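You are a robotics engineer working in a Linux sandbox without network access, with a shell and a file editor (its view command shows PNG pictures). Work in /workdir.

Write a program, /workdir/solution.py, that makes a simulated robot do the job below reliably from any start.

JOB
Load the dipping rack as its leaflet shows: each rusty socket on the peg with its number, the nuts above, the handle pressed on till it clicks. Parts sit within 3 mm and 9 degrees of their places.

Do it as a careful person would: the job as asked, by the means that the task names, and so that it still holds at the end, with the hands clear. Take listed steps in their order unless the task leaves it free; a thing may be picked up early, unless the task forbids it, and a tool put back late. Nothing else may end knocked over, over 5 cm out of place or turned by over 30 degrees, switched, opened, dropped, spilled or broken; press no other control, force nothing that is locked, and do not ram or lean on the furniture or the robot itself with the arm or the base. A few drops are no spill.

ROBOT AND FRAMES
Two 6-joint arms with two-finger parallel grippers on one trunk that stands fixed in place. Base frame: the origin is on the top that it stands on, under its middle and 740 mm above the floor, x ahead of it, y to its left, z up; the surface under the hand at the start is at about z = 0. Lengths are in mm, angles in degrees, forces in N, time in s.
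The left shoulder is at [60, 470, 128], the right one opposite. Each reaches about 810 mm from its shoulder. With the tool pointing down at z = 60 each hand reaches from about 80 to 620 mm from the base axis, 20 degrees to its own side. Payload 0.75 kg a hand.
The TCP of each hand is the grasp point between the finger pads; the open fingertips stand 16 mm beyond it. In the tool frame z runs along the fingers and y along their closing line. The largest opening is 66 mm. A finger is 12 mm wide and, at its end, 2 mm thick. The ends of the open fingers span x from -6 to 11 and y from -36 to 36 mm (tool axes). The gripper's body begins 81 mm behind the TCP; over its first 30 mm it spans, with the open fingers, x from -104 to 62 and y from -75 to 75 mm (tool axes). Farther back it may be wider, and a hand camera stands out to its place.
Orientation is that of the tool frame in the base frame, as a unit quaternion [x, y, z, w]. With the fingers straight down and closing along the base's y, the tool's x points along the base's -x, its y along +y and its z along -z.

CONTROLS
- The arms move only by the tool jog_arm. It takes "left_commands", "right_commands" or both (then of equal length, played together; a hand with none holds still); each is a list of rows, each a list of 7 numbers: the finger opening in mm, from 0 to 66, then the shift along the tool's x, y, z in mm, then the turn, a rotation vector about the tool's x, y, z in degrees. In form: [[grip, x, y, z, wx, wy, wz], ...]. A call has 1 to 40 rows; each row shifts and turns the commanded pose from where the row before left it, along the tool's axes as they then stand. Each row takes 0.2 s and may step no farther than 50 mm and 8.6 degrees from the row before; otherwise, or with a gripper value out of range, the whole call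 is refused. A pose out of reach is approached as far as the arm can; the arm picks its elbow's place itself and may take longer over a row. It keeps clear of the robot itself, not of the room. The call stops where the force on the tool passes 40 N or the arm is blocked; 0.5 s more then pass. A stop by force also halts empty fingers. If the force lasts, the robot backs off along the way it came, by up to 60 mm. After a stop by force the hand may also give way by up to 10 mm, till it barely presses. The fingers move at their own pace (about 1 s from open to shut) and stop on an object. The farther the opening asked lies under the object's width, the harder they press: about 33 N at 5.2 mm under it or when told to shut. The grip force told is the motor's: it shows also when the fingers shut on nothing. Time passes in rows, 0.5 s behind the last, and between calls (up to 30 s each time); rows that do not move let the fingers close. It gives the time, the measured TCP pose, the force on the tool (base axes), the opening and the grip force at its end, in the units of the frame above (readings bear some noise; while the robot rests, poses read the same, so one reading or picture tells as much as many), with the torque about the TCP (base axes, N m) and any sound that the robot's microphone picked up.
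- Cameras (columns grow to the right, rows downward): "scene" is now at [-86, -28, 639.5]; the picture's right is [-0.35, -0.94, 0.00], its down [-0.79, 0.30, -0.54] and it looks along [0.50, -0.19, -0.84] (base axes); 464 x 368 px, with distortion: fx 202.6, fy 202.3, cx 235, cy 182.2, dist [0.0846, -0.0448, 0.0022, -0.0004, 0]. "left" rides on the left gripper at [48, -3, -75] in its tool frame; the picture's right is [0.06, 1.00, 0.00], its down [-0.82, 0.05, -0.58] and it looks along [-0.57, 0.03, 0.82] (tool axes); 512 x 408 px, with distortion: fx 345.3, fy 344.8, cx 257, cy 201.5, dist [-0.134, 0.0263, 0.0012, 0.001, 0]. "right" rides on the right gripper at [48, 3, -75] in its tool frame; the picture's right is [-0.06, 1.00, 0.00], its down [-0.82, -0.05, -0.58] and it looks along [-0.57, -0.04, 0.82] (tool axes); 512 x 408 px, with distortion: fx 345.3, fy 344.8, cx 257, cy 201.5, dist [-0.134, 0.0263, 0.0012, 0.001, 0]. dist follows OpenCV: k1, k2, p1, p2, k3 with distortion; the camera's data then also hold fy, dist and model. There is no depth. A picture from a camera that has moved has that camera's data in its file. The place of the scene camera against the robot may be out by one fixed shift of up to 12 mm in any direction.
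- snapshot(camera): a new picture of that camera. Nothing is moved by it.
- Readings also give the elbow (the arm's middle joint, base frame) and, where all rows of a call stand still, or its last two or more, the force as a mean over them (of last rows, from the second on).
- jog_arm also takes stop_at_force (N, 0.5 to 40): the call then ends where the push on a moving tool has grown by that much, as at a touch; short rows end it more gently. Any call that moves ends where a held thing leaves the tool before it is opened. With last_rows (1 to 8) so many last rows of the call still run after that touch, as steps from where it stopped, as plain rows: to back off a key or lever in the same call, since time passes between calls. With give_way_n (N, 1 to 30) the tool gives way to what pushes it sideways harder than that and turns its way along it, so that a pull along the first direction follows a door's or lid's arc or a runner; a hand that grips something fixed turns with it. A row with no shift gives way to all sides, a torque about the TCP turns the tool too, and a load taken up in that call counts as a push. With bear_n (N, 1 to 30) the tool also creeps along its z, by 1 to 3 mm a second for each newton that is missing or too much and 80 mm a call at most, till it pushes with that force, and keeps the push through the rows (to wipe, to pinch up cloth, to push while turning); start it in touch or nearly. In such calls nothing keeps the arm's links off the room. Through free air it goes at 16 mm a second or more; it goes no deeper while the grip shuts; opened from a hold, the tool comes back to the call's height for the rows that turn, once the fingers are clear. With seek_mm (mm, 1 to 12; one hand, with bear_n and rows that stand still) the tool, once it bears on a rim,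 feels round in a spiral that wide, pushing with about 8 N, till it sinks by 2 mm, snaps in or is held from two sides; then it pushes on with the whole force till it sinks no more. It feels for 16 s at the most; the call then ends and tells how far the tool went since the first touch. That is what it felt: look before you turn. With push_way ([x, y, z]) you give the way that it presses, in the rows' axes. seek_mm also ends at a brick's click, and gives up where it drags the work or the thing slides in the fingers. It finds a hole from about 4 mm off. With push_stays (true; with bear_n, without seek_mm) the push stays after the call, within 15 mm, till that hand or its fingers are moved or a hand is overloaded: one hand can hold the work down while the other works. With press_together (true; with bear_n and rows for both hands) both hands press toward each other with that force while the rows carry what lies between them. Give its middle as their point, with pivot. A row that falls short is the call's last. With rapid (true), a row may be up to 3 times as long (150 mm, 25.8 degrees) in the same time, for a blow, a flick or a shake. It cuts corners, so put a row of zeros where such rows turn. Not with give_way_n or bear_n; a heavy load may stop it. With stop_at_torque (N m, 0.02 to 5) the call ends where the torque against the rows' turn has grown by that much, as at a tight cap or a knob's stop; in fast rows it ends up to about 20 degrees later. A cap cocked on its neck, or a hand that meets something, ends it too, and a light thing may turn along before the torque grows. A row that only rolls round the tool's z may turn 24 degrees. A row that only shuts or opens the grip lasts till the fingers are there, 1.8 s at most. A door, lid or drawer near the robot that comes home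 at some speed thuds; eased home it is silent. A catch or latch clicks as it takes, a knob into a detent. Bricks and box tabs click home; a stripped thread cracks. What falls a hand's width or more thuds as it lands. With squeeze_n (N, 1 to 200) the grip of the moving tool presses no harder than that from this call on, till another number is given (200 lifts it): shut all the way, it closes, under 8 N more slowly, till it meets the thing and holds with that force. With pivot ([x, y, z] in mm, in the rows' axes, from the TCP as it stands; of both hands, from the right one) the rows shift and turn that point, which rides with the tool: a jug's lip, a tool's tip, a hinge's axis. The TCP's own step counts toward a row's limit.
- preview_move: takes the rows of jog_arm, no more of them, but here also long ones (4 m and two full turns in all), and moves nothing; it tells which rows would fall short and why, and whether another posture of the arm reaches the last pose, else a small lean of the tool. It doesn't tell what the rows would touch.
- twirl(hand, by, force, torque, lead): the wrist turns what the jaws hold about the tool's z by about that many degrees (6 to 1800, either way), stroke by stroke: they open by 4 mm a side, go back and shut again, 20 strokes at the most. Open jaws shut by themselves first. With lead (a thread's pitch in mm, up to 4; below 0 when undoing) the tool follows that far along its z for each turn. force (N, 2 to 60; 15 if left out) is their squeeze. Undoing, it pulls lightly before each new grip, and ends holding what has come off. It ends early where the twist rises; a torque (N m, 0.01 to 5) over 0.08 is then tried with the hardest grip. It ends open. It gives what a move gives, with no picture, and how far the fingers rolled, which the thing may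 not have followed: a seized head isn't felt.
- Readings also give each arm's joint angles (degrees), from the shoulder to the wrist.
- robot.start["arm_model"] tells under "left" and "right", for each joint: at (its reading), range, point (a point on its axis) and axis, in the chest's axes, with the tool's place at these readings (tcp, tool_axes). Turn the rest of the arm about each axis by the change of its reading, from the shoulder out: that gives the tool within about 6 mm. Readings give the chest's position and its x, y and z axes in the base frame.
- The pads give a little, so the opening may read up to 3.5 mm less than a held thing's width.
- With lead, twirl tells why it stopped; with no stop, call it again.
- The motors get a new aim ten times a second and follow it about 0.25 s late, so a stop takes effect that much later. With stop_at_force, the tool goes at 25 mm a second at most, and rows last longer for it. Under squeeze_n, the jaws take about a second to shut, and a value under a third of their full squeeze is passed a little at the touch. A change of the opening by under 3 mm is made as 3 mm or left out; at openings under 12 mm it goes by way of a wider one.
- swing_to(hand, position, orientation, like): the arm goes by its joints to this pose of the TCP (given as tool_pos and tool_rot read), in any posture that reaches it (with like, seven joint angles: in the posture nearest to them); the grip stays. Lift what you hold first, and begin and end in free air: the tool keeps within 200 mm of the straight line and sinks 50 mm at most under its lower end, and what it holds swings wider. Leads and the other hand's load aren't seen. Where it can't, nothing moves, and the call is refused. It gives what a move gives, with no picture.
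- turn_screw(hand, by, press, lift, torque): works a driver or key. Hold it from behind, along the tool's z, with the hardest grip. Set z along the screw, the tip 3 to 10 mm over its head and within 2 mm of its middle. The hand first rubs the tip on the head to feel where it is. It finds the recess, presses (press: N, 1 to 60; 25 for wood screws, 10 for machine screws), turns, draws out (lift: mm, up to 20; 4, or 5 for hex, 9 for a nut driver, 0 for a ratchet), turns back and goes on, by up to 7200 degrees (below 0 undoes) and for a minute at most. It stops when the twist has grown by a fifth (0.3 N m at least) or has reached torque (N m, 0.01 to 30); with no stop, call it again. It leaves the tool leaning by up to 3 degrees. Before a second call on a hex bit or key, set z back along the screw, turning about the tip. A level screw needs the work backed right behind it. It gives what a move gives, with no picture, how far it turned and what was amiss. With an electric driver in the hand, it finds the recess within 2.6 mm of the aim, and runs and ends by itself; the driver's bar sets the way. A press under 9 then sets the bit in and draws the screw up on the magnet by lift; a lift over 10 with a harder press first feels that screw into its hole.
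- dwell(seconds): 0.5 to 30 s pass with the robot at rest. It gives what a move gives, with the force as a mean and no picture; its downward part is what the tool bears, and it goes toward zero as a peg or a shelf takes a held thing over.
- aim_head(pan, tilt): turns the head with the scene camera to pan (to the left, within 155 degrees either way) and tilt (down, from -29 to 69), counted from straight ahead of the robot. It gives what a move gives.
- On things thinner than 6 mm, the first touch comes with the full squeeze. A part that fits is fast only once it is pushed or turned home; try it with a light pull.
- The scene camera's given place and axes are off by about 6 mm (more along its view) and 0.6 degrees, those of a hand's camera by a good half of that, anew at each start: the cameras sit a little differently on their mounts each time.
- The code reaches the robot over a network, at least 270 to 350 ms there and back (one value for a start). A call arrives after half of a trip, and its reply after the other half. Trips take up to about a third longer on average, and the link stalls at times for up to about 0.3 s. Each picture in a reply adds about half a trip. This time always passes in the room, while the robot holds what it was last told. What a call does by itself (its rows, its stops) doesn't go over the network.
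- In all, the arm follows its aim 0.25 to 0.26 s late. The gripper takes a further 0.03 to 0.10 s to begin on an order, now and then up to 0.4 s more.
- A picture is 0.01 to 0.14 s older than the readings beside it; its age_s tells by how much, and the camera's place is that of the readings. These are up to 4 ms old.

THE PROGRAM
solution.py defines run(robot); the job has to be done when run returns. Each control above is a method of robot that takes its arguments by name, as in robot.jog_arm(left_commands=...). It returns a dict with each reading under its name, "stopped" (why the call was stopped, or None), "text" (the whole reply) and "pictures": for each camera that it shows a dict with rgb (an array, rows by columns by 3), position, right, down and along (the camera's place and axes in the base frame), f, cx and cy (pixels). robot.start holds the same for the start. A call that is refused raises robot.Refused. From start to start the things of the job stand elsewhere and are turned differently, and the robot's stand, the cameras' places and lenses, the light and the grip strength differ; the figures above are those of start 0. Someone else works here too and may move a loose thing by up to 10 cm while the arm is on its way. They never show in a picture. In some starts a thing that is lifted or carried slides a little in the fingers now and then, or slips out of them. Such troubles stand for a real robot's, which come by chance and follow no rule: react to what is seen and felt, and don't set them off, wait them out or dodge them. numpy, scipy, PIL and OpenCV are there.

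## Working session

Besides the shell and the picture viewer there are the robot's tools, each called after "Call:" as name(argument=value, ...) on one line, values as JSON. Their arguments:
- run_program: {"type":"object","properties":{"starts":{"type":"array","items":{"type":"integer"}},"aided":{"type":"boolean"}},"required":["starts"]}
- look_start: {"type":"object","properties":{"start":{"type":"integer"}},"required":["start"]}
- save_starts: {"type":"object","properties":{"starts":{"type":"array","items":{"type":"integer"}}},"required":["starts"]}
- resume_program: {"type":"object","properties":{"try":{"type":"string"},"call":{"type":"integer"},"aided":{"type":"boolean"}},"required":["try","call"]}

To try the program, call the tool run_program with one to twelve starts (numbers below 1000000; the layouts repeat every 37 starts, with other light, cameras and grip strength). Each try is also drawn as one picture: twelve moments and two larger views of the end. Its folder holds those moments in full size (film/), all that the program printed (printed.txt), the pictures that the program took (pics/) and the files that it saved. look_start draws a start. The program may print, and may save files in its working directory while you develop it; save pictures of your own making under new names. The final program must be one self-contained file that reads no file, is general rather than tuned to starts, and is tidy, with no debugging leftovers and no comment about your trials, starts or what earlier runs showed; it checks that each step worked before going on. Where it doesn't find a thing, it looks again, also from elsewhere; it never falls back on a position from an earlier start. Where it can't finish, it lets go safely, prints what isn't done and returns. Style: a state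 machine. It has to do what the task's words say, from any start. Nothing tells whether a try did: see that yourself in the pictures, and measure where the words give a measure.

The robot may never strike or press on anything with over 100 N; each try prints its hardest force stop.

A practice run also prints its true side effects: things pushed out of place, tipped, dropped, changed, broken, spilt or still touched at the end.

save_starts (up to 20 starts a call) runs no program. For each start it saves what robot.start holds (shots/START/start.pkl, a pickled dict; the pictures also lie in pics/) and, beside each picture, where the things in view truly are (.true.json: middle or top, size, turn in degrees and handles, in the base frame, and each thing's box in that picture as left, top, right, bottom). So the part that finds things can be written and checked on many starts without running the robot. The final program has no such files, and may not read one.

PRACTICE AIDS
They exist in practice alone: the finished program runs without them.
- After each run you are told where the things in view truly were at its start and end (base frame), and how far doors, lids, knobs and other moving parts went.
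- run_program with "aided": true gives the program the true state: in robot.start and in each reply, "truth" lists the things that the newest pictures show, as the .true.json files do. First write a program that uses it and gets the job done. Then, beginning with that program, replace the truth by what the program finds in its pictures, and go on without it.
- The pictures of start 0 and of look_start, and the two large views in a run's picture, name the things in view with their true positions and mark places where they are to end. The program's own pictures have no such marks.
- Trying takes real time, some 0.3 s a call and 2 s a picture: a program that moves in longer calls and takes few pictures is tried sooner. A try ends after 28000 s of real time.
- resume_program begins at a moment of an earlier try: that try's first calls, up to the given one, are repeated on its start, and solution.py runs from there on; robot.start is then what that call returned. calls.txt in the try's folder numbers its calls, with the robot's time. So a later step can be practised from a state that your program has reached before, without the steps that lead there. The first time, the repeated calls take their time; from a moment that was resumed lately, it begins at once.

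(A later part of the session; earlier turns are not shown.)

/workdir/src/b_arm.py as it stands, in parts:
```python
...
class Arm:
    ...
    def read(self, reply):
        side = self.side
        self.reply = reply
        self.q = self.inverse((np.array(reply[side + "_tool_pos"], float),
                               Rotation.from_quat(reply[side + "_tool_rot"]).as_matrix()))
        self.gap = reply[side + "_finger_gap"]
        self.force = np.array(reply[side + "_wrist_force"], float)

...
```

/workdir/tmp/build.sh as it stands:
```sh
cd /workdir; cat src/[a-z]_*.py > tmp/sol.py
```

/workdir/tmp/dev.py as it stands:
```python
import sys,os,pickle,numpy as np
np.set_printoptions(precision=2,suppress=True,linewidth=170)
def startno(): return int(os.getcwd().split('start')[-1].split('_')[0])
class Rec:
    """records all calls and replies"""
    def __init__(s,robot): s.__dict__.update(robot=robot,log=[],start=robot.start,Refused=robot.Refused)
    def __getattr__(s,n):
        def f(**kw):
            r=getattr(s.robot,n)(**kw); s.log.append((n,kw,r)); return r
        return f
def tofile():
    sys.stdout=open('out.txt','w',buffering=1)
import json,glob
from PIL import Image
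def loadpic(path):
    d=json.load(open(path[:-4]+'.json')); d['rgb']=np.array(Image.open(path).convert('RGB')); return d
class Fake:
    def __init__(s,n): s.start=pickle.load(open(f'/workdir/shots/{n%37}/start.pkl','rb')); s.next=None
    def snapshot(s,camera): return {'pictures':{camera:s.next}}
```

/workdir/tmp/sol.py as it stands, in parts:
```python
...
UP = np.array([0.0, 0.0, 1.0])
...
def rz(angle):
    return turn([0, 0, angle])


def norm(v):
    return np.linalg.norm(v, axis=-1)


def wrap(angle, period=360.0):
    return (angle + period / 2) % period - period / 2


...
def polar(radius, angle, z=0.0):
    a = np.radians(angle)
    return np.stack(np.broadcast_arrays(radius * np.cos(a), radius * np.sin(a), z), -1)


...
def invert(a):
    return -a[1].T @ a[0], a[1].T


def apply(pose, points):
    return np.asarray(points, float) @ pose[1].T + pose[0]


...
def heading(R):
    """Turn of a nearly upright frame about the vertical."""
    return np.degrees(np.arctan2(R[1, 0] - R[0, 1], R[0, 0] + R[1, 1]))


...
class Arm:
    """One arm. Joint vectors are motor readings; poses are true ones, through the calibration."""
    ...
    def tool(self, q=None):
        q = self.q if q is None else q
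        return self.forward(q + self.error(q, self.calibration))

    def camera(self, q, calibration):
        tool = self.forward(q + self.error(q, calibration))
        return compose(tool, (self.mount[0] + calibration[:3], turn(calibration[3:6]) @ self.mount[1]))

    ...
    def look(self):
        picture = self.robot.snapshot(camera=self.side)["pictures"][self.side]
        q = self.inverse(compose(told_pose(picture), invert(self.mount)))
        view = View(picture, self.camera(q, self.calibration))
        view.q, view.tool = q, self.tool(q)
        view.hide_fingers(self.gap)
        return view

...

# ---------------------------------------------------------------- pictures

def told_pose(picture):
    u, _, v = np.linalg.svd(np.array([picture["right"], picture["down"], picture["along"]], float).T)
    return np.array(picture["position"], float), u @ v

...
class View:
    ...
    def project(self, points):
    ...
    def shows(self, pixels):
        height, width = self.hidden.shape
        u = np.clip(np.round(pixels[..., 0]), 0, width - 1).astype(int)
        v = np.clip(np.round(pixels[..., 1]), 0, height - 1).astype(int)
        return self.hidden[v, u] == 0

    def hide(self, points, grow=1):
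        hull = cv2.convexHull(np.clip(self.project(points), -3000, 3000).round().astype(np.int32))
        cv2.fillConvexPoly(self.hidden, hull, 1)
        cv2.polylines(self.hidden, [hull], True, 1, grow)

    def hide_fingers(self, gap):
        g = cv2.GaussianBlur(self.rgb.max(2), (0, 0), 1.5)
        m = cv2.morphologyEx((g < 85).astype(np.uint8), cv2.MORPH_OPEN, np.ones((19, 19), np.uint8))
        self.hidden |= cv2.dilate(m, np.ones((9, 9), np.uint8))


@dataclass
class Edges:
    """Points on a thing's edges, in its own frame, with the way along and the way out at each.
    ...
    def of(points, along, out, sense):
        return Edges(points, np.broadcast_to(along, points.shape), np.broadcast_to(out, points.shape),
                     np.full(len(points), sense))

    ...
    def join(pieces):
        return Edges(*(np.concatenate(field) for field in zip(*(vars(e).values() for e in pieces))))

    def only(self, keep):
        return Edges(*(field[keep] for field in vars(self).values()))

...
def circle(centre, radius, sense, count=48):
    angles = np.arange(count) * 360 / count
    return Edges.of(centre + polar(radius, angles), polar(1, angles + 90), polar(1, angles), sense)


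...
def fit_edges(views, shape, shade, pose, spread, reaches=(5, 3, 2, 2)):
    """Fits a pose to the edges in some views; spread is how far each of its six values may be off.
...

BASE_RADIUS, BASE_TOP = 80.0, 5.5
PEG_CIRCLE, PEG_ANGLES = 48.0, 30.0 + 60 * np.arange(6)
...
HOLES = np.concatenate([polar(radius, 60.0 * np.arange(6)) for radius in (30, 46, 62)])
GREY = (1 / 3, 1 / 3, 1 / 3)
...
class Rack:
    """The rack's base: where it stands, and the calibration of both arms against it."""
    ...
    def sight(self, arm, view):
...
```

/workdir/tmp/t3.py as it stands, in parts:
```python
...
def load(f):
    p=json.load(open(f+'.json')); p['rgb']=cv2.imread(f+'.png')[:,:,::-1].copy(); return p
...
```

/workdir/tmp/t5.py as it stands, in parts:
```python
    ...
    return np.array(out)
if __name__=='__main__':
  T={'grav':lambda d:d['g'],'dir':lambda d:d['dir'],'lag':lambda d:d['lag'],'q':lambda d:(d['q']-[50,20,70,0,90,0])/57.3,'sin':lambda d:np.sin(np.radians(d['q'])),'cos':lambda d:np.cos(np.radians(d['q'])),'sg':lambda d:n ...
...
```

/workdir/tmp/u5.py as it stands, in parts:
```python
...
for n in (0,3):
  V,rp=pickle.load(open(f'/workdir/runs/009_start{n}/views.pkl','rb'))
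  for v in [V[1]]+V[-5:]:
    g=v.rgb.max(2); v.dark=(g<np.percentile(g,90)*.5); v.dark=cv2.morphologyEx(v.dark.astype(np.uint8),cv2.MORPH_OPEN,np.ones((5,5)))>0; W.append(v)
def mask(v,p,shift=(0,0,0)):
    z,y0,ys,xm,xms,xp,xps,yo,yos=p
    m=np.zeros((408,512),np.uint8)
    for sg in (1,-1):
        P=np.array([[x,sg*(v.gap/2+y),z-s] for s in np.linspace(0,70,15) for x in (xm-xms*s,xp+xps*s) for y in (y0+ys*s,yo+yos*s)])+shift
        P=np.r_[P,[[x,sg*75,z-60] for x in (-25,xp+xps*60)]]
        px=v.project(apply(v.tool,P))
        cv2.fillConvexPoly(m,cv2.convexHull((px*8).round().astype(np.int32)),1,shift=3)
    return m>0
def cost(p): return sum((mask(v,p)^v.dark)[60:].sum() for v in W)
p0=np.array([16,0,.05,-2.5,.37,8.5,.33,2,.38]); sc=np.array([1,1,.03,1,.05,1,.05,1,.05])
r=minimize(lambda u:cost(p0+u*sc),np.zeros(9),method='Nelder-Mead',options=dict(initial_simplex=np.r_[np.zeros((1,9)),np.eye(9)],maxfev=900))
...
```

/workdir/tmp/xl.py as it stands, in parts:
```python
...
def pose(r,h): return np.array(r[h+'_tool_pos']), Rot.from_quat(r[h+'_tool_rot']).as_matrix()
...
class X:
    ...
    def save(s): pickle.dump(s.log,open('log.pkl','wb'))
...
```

View /workdir/tmp/m.png

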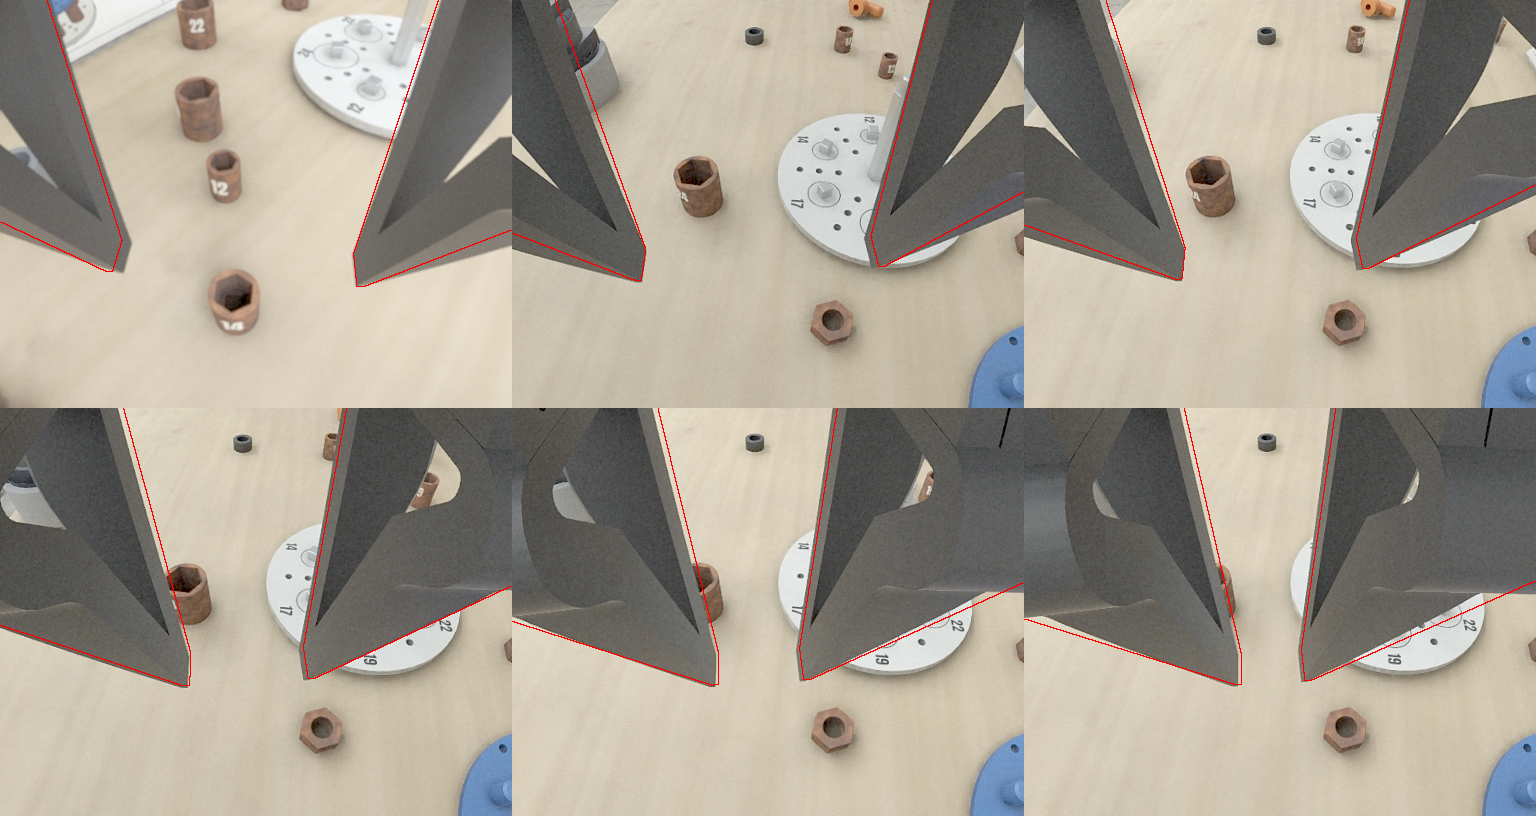

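```bash
cd /workdir/tmp && python3 - <<'E'
s=open('u5.py').read()
a=s.index("def mask"); b=s.index("def cost")
s=s[:a]+'''def mask(v,p,shift=(0,0,0)):
    z,y0,ys,xm,xms,xp,xps,yo,yos=p
    m=np.zeros((408,512),np.uint8)
    for sg in (1,-1):
        P=np.array([[xm,y0,z],[xp,y0,z],[xm-xms*90,y0+ys*90,z-90],[xp+xps*60,yo*20,z-60],[-25,60,-60]])
        P=(P+[0,v.gap/2,0])*[1,sg,1]+shift
        X=(apply(v.tool,P)-v.pose[0])@v.pose[1]
        px=X[:,:2]/X[:,2:]*v.focal*.98+v.centre
        cv2.fillConvexPoly(m,cv2.convexHull((px*8).round().astype(np.int32)),1,shift=3)
    return m>0
'''+s[b:]
s=s.replace("p0=np.array([16,0,.05,-2.5,.37,8.5,.33,2,.38]); sc=np.array([1,1,.03,1,.05,1,.05,1,.05])","p0=np.array([15,0,.1,0,.43,10,.2,1.5,.38]); sc=np.array([1,1,.03,1,.05,1,.05,.3,.05])")
open('u5.py','w').write(s)
E
python3 u5.py
```

```text
[17.43  0.29  0.11 -2.05  0.46  8.99 -0.02  2.93  0.37] 102392.0 118336
[17.426  0.286  0.114 -2.047  0.459  8.994 -0.02   2.929  0.367]
left 65.9 [-0.299 -0.768]
right 65.9 [0.316 0.675]
right 50.0 [0.449 0.888]
right 33.0 [0.49  1.075]
right 23.9 [0.44  0.809]
right 18.1 [0.251 0.888]
left 66.1 [0.024 1.212]
right 66.1 [-0.232 -0.725]
right 50.0 [-0.037 -0.585]
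right 32.9 [ 0.011 -0.419]
right 24.1 [-0.097 -0.31 ]
right 17.8 [-0.068 -0.295]
```

View /workdir/tmp/m.png

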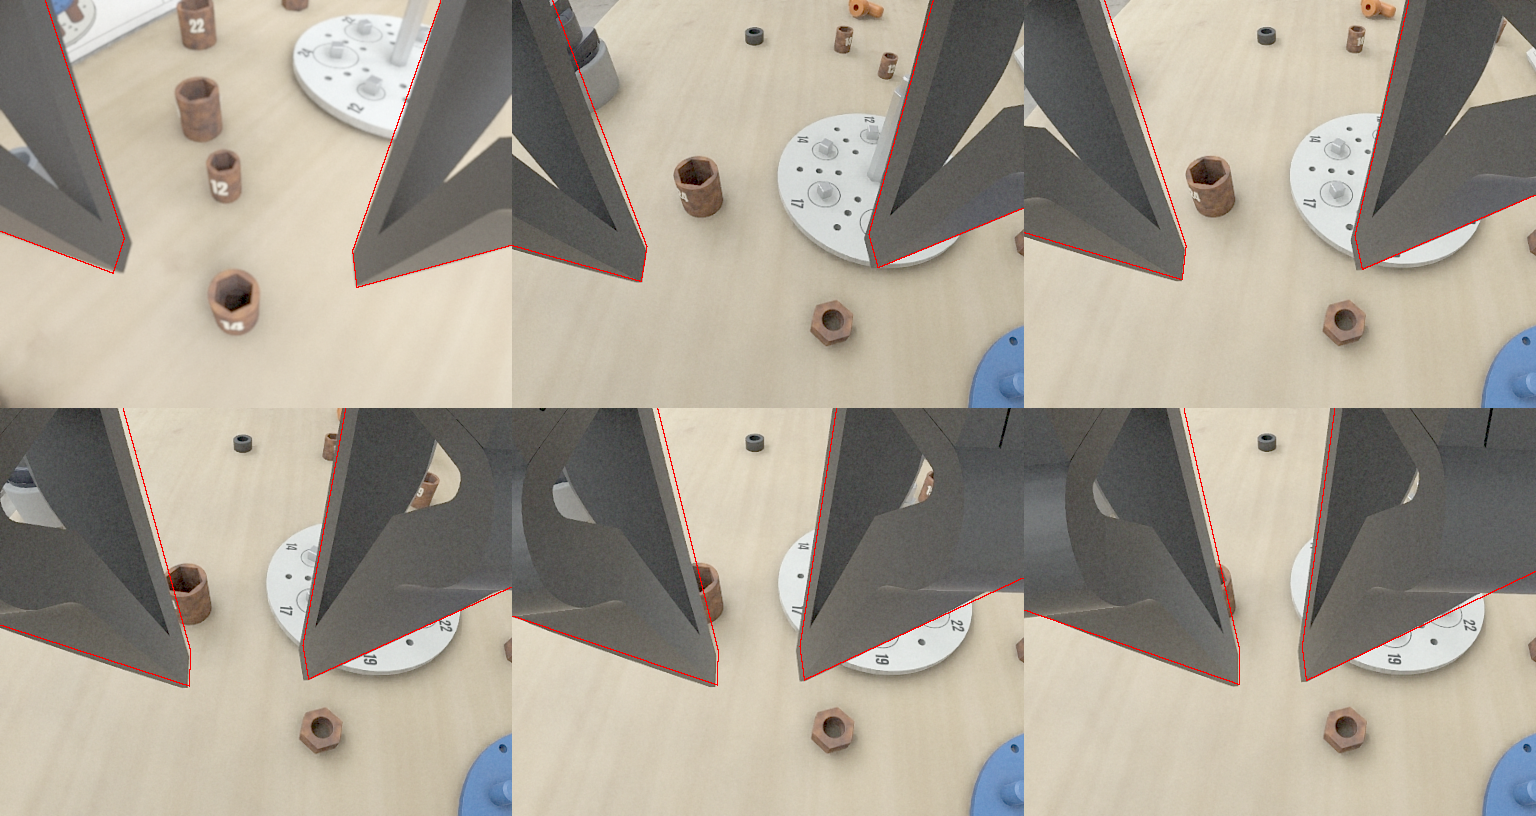

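```bash
cd /workdir && python3 - <<'E'
s=open('src/c_view.py').read()
a=s.index("    def hide_fingers"); b=s.index("@dataclass\nclass Edges")
s=s[:a]+'''    def hide_fingers(self, gap):
        for side in (1, -1):
            X = apply(invert(self.pose), apply(self.tool, (FINGER_OUTLINE + [0, gap / 2, 0]) * [1, side, 1]))
            self.cover(X[:, :2] / X[:, 2:] * self.focal * 0.98 + self.centre, 13)


'''+s[b:]
a=s.index("    def hide(self"); b=s.index("    def hide_fingers")
s=s[:a]+'''    def cover(self, pixels, grow):
        hull = cv2.convexHull(np.clip(pixels, -3000, 3000).round().astype(np.int32))
        cv2.fillConvexPoly(self.hidden, hull, 1)
        cv2.polylines(self.hidden, [hull], True, 1, grow)

'''+s[b:]
s=s.replace('''# ---------------------------------------------------------------- pictures
''','''# ---------------------------------------------------------------- pictures

FINGER_OUTLINE = np.array([[-2, 0.3, 17.4], [9, 0.3, 17.4], [-43, 10.5, -73], [8, 59, -43], [-25, 60, -60]])

''')
open('src/c_view.py','w').write(s)
E
bash tmp/build.sh; cd tmp; cat > u6.py <<'E'
from dev import *
from sol import *
import collections
S=collections.defaultdict(list); TB=[]; ims=[]
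for n in range(37):
    robot=Fake(n)
    for side in ('left','right'):
        a=Arm(robot,side); robot.next=robot.start['pictures'][side]; v=a.look()
        lg=np.log(cv2.GaussianBlur(v.rgb,(0,0),1)+8); F=np.stack([lg[...,0]-lg[...,1],lg[...,2]-lg[...,1],lg[...,1]],-1)
        free=v.hidden==0; tb=np.median(F[free&(F[...,0]-F[...,1]>.15)],0); TB.append(tb)
        if side=='right': ims.append(cv2.resize(v.rgb[::-1,::-1].astype(np.uint8),None,fx=.42,fy=.42,interpolation=cv2.INTER_AREA))
        for t in json.load(open(f'/workdir/shots/{n}/pics/000_{side}.true.json'))['things']:
            l,tp,r,b=t['box']
            if min(l,tp)<3 or r>508 or b>404 or not free[tp:b,l:r].all(): continue
            f=(F[tp:b,l:r]-tb).reshape(-1,3); d=norm(f*[1,1,.4]); f=f[d>np.percentile(d,60)]
            if len(f): S[t['name'].split()[-1]].append(np.median(f,0))
print('table',np.percentile(TB,[0,10,50,90,100],axis=0).T)
for k,x in S.items(): print(k,len(x),*np.percentile(x,[0,10,50,90,100],axis=0).T)
ims+=[ims[0]*0]*5
Image.fromarray(np.vstack([np.hstack(ims[r*7:r*7+7]) for r in range(6)])).save('m.png')
E
python3 u6.py
```

```text
Traceback (most recent call last):
  File "/workdir/tmp/u6.py", line 13, in <module>
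    l,tp,r,b=t['box']
             ~^^^^^^^
KeyError: 'box'
```

View /workdir/tmp/m.png

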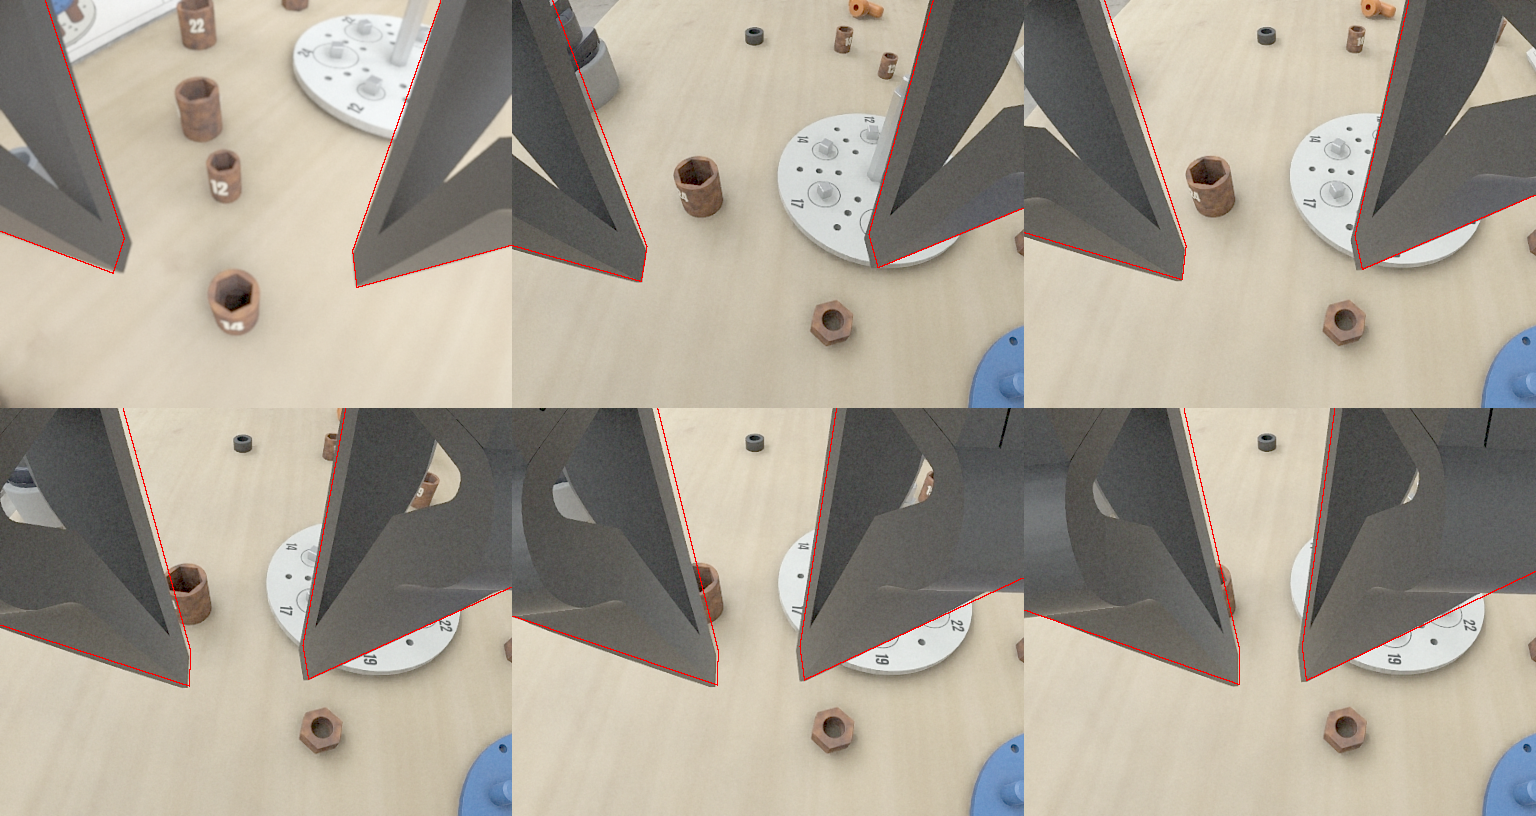

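```bash
cd /workdir/tmp && sed -i "s/            l,tp,r,b=t\['box'\]/            if 'box' not in t: continue\n            l,tp,r,b=t['box']/" u6.py && python3 u6.py
```

```text
table [[ 0.06  0.1   0.14  0.16  0.3 ]
 [-0.33 -0.28 -0.25 -0.22 -0.2 ]
 [ 4.86  4.96  5.07  5.18  5.23]]
socket 76 [0.18 0.22 0.26 0.28 0.3 ] [-0.07 -0.05 -0.01  0.05  0.09] [-2.36 -1.75 -1.28 -1.1  -0.96]
tube 11 [-0.16 -0.16 -0.15 -0.13 -0.13] [0.23 0.25 0.26 0.27 0.27] [-0.94 -0.78 -0.67 -0.56 -0.53]
handle 16 [0.47 0.5  0.52 0.53 0.54] [-0.61 -0.57 -0.55 -0.52 -0.46] [-0.52 -0.47 -0.43 -0.31 -0.23]
nut 48 [0.1  0.23 0.25 0.26 0.28] [-0.04 -0.03 -0.02  0.    0.09] [-1.09 -1.01 -0.94 -0.85 -0.83]
deck 10 [-0.6  -0.59 -0.59 -0.58 -0.58] [0.73 0.74 0.75 0.76 0.76] [-0.75 -0.7  -0.61 -0.56 -0.53]
collar 16 [-0.11 -0.1  -0.09 -0.06 -0.03] [0.09 0.16 0.18 0.2  0.21] [-1.35 -1.32 -1.26 -1.15 -1.02]
```

View /workdir/tmp/m.png

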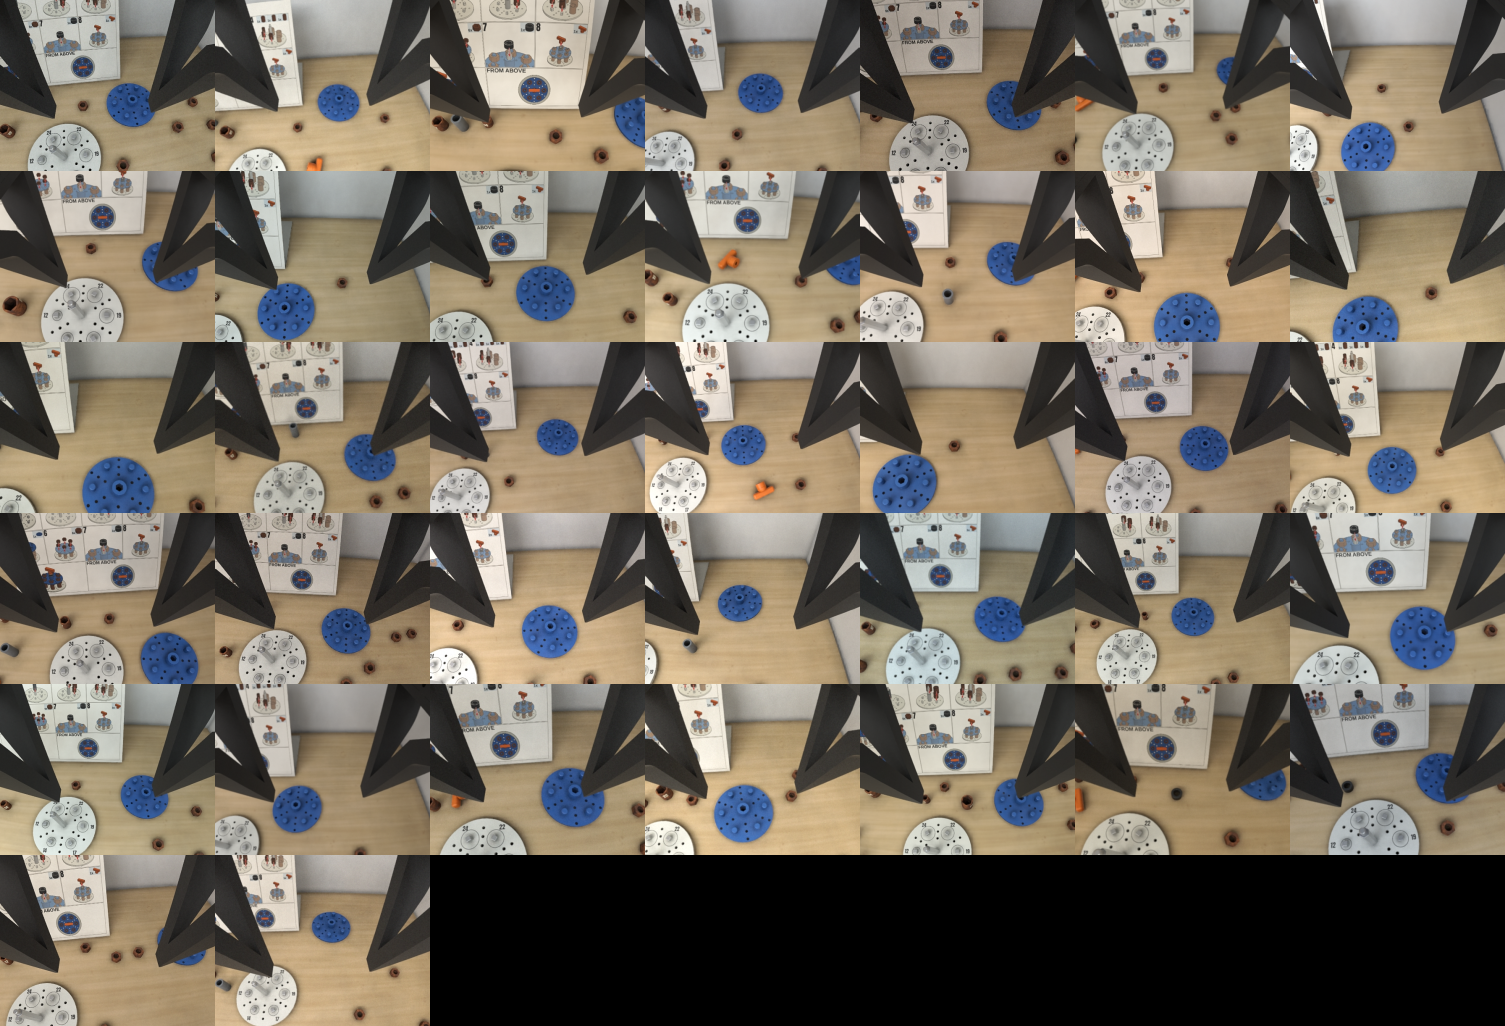

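```bash
cd /workdir
cat > src/e_parts.py <<'E'
# ---------------------------------------------------------------- the parts' shapes

def ring(across, z, sides=48):
    """Corners of a regular polygon with a flat towards x, or of a circle."""
    radius = across / 2 / (np.cos(np.pi / sides) if sides < 12 else 1)
    return polar(radius, (np.arange(sides) + 0.5) * 360 / sides, z)


def prism(across, low, high, sides=48):
    return np.r_[ring(across, low, sides), ring(across, high, sides)]


def rounded_box(size, radius, z):
    ball = np.concatenate([polar(np.cos(a), np.arange(0, 360, 22.5), np.sin(a))
                           for a in np.radians(np.arange(-90, 91, 22.5))])
    corners = np.array([[i, j, k] for i in (-1, 1) for j in (-1, 1) for k in (-1, 1)]) * (np.divide(size, 2) - radius)
    return np.concatenate([c + radius * ball[(ball * c >= -1e-9).all(1)] for c in corners]) + z * UP


def trace(corners, inside, sense, spacing=1.2):
    """Edges along a closed line of corners, with a point that lies within it."""
    ways = np.roll(corners, -1, 0) - corners
    ends = np.cumsum(norm(ways))
    count = int(np.clip(ends[-1] / spacing, 12, 120))
    marks = (np.arange(count) + 0.5) * ends[-1] / count
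    k = np.searchsorted(ends, marks)
    along = ways[k] / norm(ways[k])[:, None]
    points = corners[k] + ways[k] - along * (ends[k] - marks)[:, None]
    return Edges.of(points, along, (points - inside) / norm(points - inside)[:, None], sense)


@dataclass(eq=False)
class Kind:
    """A part's shape, standing on its origin: convex pieces, and the openings in its top and its foot."""
    name: str
    colour: str
    width: float
    height: float
    pieces: list
    top: list
    foot: list
    period: float
    number: int = 0

    def __post_init__(self):
        self.points = np.concatenate(self.pieces)
        self.middle = UP * self.height / 2

    def edges(self, eye):
        """The outline and the openings that show from an eye's position."""
        axes = np.linalg.svd((self.middle - eye)[None])[2]

        def flat(points):
            X = (points - eye) @ axes.T
            return (1000 * X[:, 1:] / X[:, :1]).astype(np.float32)

        hulls = [piece[cv2.convexHull(flat(piece), returnPoints=False)[:, 0]] for piece in self.pieces]
        found = []
        for hull in hulls:
            edges = trace(hull, hull.mean(0), 2)
            for other in (flat(h) for h in hulls if h is not hull):
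                edges = edges.only(np.array([cv2.pointPolygonTest(other, p.tolist(), False) < 0
                                             for p in flat(edges.points)], bool))
            found.append(edges)
        slope = 0.25 * norm(eye[:2])
        openings = self.top if eye[2] - self.height > slope else self.foot if -eye[2] > slope else []
        return Edges.join(found + [trace(corners, corners.mean(0), 2) for corners in openings])


def socket(number, width, height):
    return Kind(f"socket {number}", "rust", width, height, [prism(width, 0, height)],
                [ring(number + 0.4, height, 6)], [ring(9.7, 0, 4)], 60, number)


def sleeve(name, colour, width, height, bore, sides=48):
    return Kind(name, colour, width, height, [prism(width, 0, height, sides)],
                [ring(bore, height)], [ring(bore, 0)], 60 if sides == 6 else 0)


DECK_TOP = 5.0
SOCKETS = [socket(24, 33, 36), socket(22, 30, 33), socket(19, 26, 31),
           socket(17, 24, 29), socket(14, 20, 27), socket(12, 18, 25)]
TUBE = sleeve("tube", "grey", 22, 44, 14.6)
NUT = sleeve("nut", "rust", 24, 13, 14, 6)
COLLAR = sleeve("collar", "black", 24, 13, 14.6)
DECK = Kind("deck", "blue", 26, 25, [prism(136, 0, DECK_TOP, 120), prism(26, DECK_TOP, 25)],
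            [ring(12.6, 25, 6) @ rz(30)] + [ring(6.1, DECK_TOP, 24) + hole for hole in HOLES], [], 60)
HANDLE = Kind("handle", "orange", 24, 34, [prism(24, 0, 22), rounded_box((56, 14, 14), 4, 27)],
              [], [ring(8.4, 0)], 180)
KINDS = [TUBE, *SOCKETS, DECK, NUT, COLLAR, HANDLE]


E
bash tmp/build.sh; cd tmp; cat > u7.py <<'E'
from dev import *
from sol import *
NAMES={'twelve':12,'fourteen':14,'seventeen':17,'nineteen':19,'twenty-two':22,'twenty-four':24}
def kindof(name):
    w=name.split()
    if w[-1]=='socket': return [k for k in SOCKETS if k.number==NAMES[w[2]]][0]
    return {'tube':TUBE,'deck':DECK,'nut':NUT,'collar':COLLAR,'handle':HANDLE}.get(w[-1])
def draw(v,kind,pose,half=60,sc=3):
    c=v.project(apply(pose,kind.middle)); e=kind.edges(apply(invert(pose),v.pose[0])); px=v.project(apply(pose,e.points))
    M=np.array([[-sc,0,half*sc+sc*c[0]],[0,-sc,half*sc+sc*c[1]]],float)
    im=cv2.warpAffine(((v.rgb/255)**.7*255).astype(np.uint8),M,(int(2*half*sc),int(2*half*sc)),flags=cv2.INTER_CUBIC)
    for p,s in zip(px@M[:,:2].T+M[:,2],v.shows(px)): cv2.circle(im,tuple((p*8).round().astype(int)),8,(0,255,0) if s else (255,0,0),-1,cv2.LINE_AA,3)
    return im
def sheet(ims,cols,f='/workdir/tmp/m.png'):
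    ims=ims+[ims[0]*0]*(-len(ims)%cols)
    Image.fromarray(np.vstack([np.hstack(ims[i:i+cols]) for i in range(0,len(ims),cols)])).save(f)
if __name__=='__main__':
  ims=[]
  for n in (0,3):
    V,rp=pickle.load(open(f'/workdir/runs/009_start{n}/views.pkl','rb'))
    for v in V:
        if not v.truth: continue
        k=kindof(v.truth['name'])
        if k in (HANDLE,None): continue
        v.hidden[3:-3,3:-3]=0; v.hide_fingers(v.gap)
        c=np.array(v.truth['centre'])*[1,1,0]
        best=None
        for yaw in ((0,20,40) if k.period else (0,)):
            f=fit_edges([v],k.edges,GREY,(c,rz(yaw)),[10,10,.01,.01,.01,20],(12,8,5,3,2,2))
            if best is None or f.match>best.match: best=f
        f=fit_edges([v],k.edges,GREY,best.pose,[10,10,10,.01,.01,20],(2,2))
        print(n,v.side,k.name,best.pose[0]-c,round(wrap(heading(best.pose[1])-v.truth['yaw'],60),1),round(best.match,2),'z',f.pose[0][2].round(2),round(f.match,2))
        ims.append(draw(v,k,best.pose,60,2))
  sheet(ims,7)
E
python3 u7.py
```

```text
0 left socket 12 [-1.89 -0.01  0.  ] 18.8 0.08 z 0.49 0.07
0 left socket 14 [ 3.64 -0.39 -0.  ] 2.8 0.66 z -4.67 0.86
0 left socket 17 [ 3.37 -2.58  0.  ] 0.8 0.46 z 0.18 0.45
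0 left socket 19 [ 2.52 -1.58 -0.  ] -1.4 0.56 z -4.14 0.62
0 left tube [ 1.81  0.07 -0.  ] -25.9 0.38 z -5.19 0.48
0 left collar [ 3.18  0.83 -0.  ] -1.6 0.71 z -6.79 0.91
0 right socket 12 [0.79 1.16 0.  ] 16.1 0.14 z 0.63 0.14
0 right socket 14 [ 1.49 -3.92 -0.  ] 7.9 0.71 z -4.36 0.91
0 right socket 19 [ 0.43 -3.01 -0.  ] -20.0 0.62 z -2.16 0.67
0 right socket 22 [ 1.19 -2.97 -0.  ] 25.9 0.44 z -0.43 0.48
0 right socket 24 [ 1.57 -1.22 -0.  ] 6.7 0.56 z -3.37 0.67
0 right deck [-1.12 -2.08 -0.  ] -29.9 0.38 z -0.98 0.39
0 right nut [-0.74 -2.55 -0.  ] -2.0 0.57 z -6.2 0.91
0 right nut [-0.62 -3.3  -0.  ] -7.6 0.6 z -5.78 0.72
0 right nut [-0.96 -1.96 -0.  ] -26.4 0.54 z -3.44 0.58
0 right nut [-1.16 -3.33 -0.  ] -4.1 0.59 z -4.3 0.63
0 right nut [ 0.23 -3.47 -0.  ] 9.7 0.57 z -3.81 0.61
0 right nut [ 0.64 -2.16 -0.  ] 2.1 0.56 z -5.93 0.97
0 right collar [ 1.83 -2.94 -0.  ] 26.2 0.78 z -4.75 0.87
3 left socket 14 [-2.25  1.66 -0.  ] 2.8 0.76 z -4.13 0.93
3 left socket 17 [-1.05  0.19 -0.  ] -8.4 0.49 z -5.35 0.65
3 left socket 22 [-1.05 -0.17 -0.  ] -1.6 0.62 z -3.49 0.67
3 left tube [-2.09  2.38 -0.  ] -19.4 0.63 z -5.48 0.83
3 left collar [-2.3   0.17 -0.  ] 22.0 0.84 z -5.26 0.91
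3 right socket 12 [ 0.15 -3.2   0.  ] 20.0 0.4 z 1.0 0.42
3 right socket 17 [ 0.54 -1.47 -0.  ] 4.1 0.5 z -6.65 0.66
3 right socket 19 [-0.07 -3.51 -0.  ] -26.3 0.45 z 0.12 0.44
3 right socket 22 [ 1.29 -3.37 -0.  ] -17.3 0.43 z -2.92 0.52
3 right socket 24 [-2.51 -1.02 -0.  ] -2.5 0.49 z -5.21 0.76
3 right deck [-1.71 -2.45  0.  ] 24.6 0.17 z 0.16 0.17
3 right nut [-1.06 -1.19  0.  ] -12.7 0.33 z -0.65 0.35
3 right nut [-3.89 -0.74 -0.  ] 4.6 0.55 z -6.37 0.95
3 right nut [0.35 0.01 0.  ] 5.6 0.25 z 0.79 0.23
3 right nut [-1.79 -1.61  0.  ] 23.3 0.39 z 0.49 0.39
3 right nut [-3.17 -1.15 -0.  ] -4.2 0.39 z -1.49 0.45
```

View /workdir/tmp/m.png

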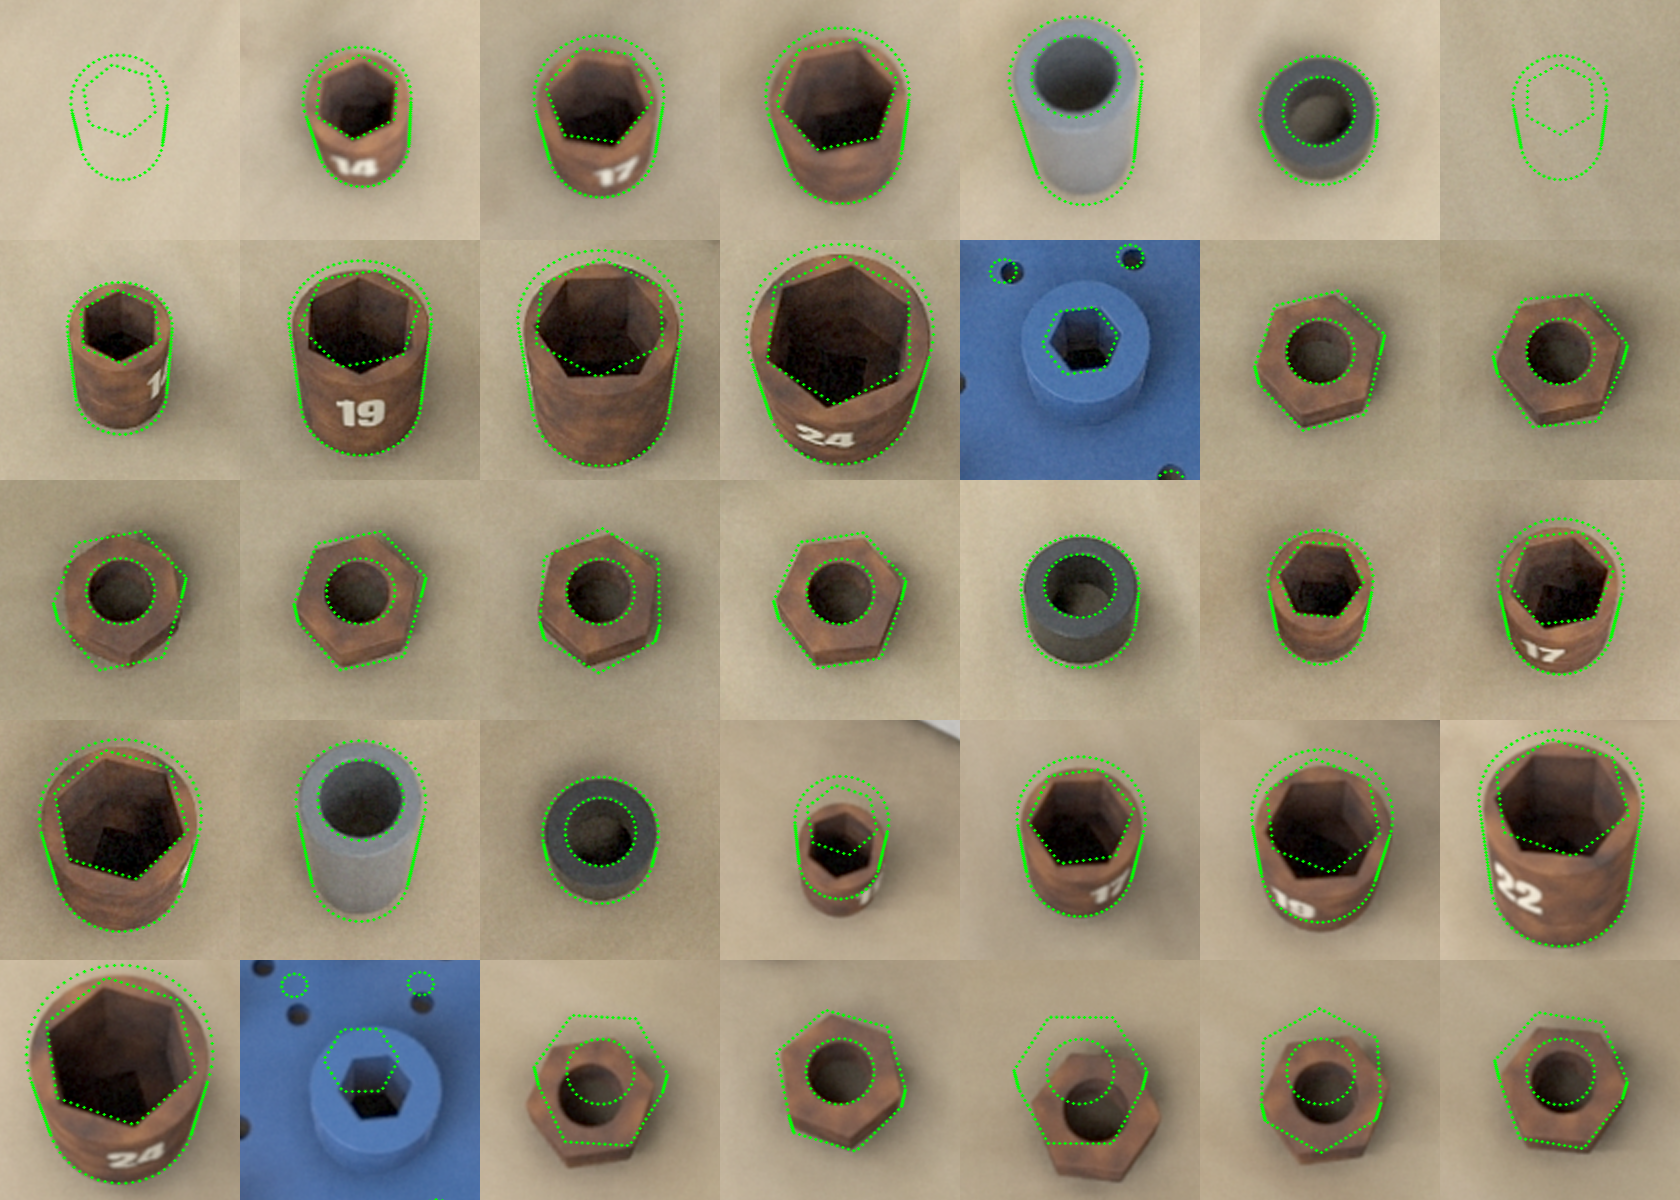

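```bash
cd /workdir && sed -i 's/BASE_RADIUS, BASE_TOP = 80.0, 5.5/BASE_RADIUS, BASE_TOP = 80.0, 12.0/' src/d_plate.py && bash tmp/build.sh && cd tmp && cat > u8.py <<'E'
from dev import *
from sol import *
for n in (0,3):
    robot=Fake(n); A={s:Arm(robot,s) for s in ('left','right')}
    B=np.array([*pickle.load(open('/workdir/tmp/bases.pkl','rb'))[n],0.]); rack=Rack(list(A.values()),B)
    for f in sorted(glob.glob(f'/workdir/runs/009_start{n}/pics/*t.png'))[2:17]:
        a=A[f[:-4].split('_')[-1]]; robot.next=loadpic(f); v=a.look(); ok=rack.sight(a,v)
        if not ok: print('fail',f)
    print(rack.pose[0],heading(rack.pose[1]),(rack.misses*[.3,.3,.3,.1,.1,.1]).std(0))
    for a in A.values(): print(a.calibration)
    V,rp=pickle.load(open(f'/workdir/runs/009_start{n}/views.pkl','rb'))
    for v in V:
        a=A[v.side]; v.pose=a.camera(v.q,a.calibration); v.tool=a.tool(v.q); v.hidden[3:-3,3:-3]=0; v.hide_fingers(v.gap)
    pickle.dump((V,rack.pose),open(f'/workdir/runs/009_start{n}/views.pkl','wb'))
E
python3 u8.py; python3 u5.py; python3 u7.py
```

```text
[ 321.95 -102.12   11.88] -0.4593550417946336 [0.2  0.5  0.46 0.13 0.09 0.08]
[-3.31 -4.5   1.29 -0.07  0.27  0.05  1.69  0.92 -1.29 -3.55 -0.72 -1.14]
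[ 0.81 -2.38  0.7  -0.14 -0.27  0.08  0.45  0.08  0.15 -1.97 -0.5   6.05]
[ 317.57 -101.82   11.89] -0.3544474862951192 [0.19 0.22 0.23 0.08 0.06 0.05]
[-0.45 -1.2  -3.81  0.17  0.1   0.05 -0.28 -0.2  -0.25  1.56  0.65 -4.1 ]
[ 0.77  0.55  0.08 -0.03 -0.32 -0.01 -1.14 -0.07 -0.12  1.32  2.25 -0.32]
[17.25  0.27  0.12 -1.28  0.49  8.58  0.04  2.45  0.4 ] 103189.0 124796
[17.252  0.272  0.125 -1.279  0.49   8.576  0.045  2.449  0.404]
left 65.9 [-0.793 -0.876]
right 65.9 [0.525 0.45 ]
right 50.0 [0.478 0.799]
right 33.0 [0.522 0.98 ]
right 23.9 [0.409 0.925]
right 18.1 [0.241 0.954]
left 66.1 [-0.612  0.796]
right 66.1 [-0.181 -0.895]
right 50.0 [-0.01 -0.67]
right 32.9 [ 0.005 -0.463]
right 24.1 [-0.127 -0.622]
right 17.8 [-0.077 -0.68 ]
0 left socket 12 [ 0.14 -0.33  0.  ] -20.8 0.06 z 0.45 0.05
0 left socket 14 [ 4.82 -2.9   0.  ] 13.0 0.76 z 1.43 0.87
0 left socket 17 [ 4.42 -3.62 -0.  ] 1.2 0.72 z -3.73 0.96
0 left socket 19 [ 2.9  -3.26 -0.  ] -1.6 0.91 z -0.25 0.92
0 left tube [ 4.47 -2.76 -0.  ] 15.7 0.82 z -1.65 0.83
0 left collar [ 4.26 -2.48 -0.  ] 15.6 0.9 z -0.77 0.89
0 right socket 12 [-0.37 -2.18  0.  ] -3.9 0.12 z -0.19 0.13
0 right socket 14 [ 1.37 -1.57  0.  ] -0.6 0.86 z 1.71 0.91
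0 right socket 19 [ 0.31 -1.71  0.  ] -1.0 0.91 z 1.05 0.96
0 right socket 22 [ 0.97 -2.33 -0.  ] -0.2 0.93 z -0.92 0.97
0 right socket 24 [ 1.22 -0.75  0.  ] -0.9 0.93 z 0.59 0.95
0 right deck [ 0.58 -1.94 -0.  ] 29.6 0.84 z -1.03 0.97
0 right nut [ 0.11 -1.93 -0.  ] -1.0 0.89 z -1.6 0.91
0 right nut [ 0.18 -2.3  -0.  ] 1.1 0.81 z -3.05 0.93
0 right nut [ 0.32 -1.86 -0.  ] -0.0 0.88 z -2.18 0.96
0 right nut [-0.1  -2.33 -0.  ] -0.1 0.82 z -2.72 0.92
0 right nut [ 0.49 -2.02 -0.  ] -1.3 0.92 z -1.42 0.94
0 right nut [ 0.79 -1.2  -0.  ] -0.8 0.97 z -0.38 0.96
0 right collar [ 1.44 -0.78  0.  ] -4.5 0.79 z 1.56 0.87
3 left socket 14 [-0.45 -1.13  0.  ] 0.0 0.89 z 1.63 0.93
3 left socket 17 [-0.96 -1.95 -0.  ] -1.4 0.91 z -1.73 0.95
3 left socket 22 [-0.47 -2.29  0.  ] -0.6 0.91 z 0.43 0.92
3 left tube [-0.56 -1.37  0.  ] -2.7 0.84 z 0.09 0.84
3 left collar [-0.75 -2.35  0.  ] 28.9 0.88 z 0.98 0.9
3 right socket 12 [-3.09 -4.71 -0.  ] -0.1 0.85 z -3.13 0.91
3 right socket 17 [ 0.07 -1.   -0.  ] -0.8 0.9 z -1.51 0.94
3 right socket 19 [-1.72 -4.24  0.  ] -1.7 0.85 z 1.29 0.92
3 right socket 22 [ 1.21 -2.46  0.  ] -0.3 0.97 z 0.12 0.97
3 right socket 24 [-2.8  -0.14 -0.  ] -0.7 0.96 z -0.13 0.96
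3 right deck [-3.26 -1.91 -0.  ] 25.5 0.2 z -0.25 0.22
3 right nut [ 0.38 -0.3  -0.  ] -6.3 0.37 z -2.77 0.38
3 right nut [-3.67  0.54 -0.  ] 0.0 0.94 z -1.12 0.96
3 right nut [-1.14 -0.53 -0.  ] -2.8 0.35 z -0.95 0.36
3 right nut [-4.17 -3.38 -0.  ] 0.9 0.83 z -2.24 0.93
3 right nut [-3.67 -1.77 -0.  ] -0.7 0.92 z -0.92 0.93
```

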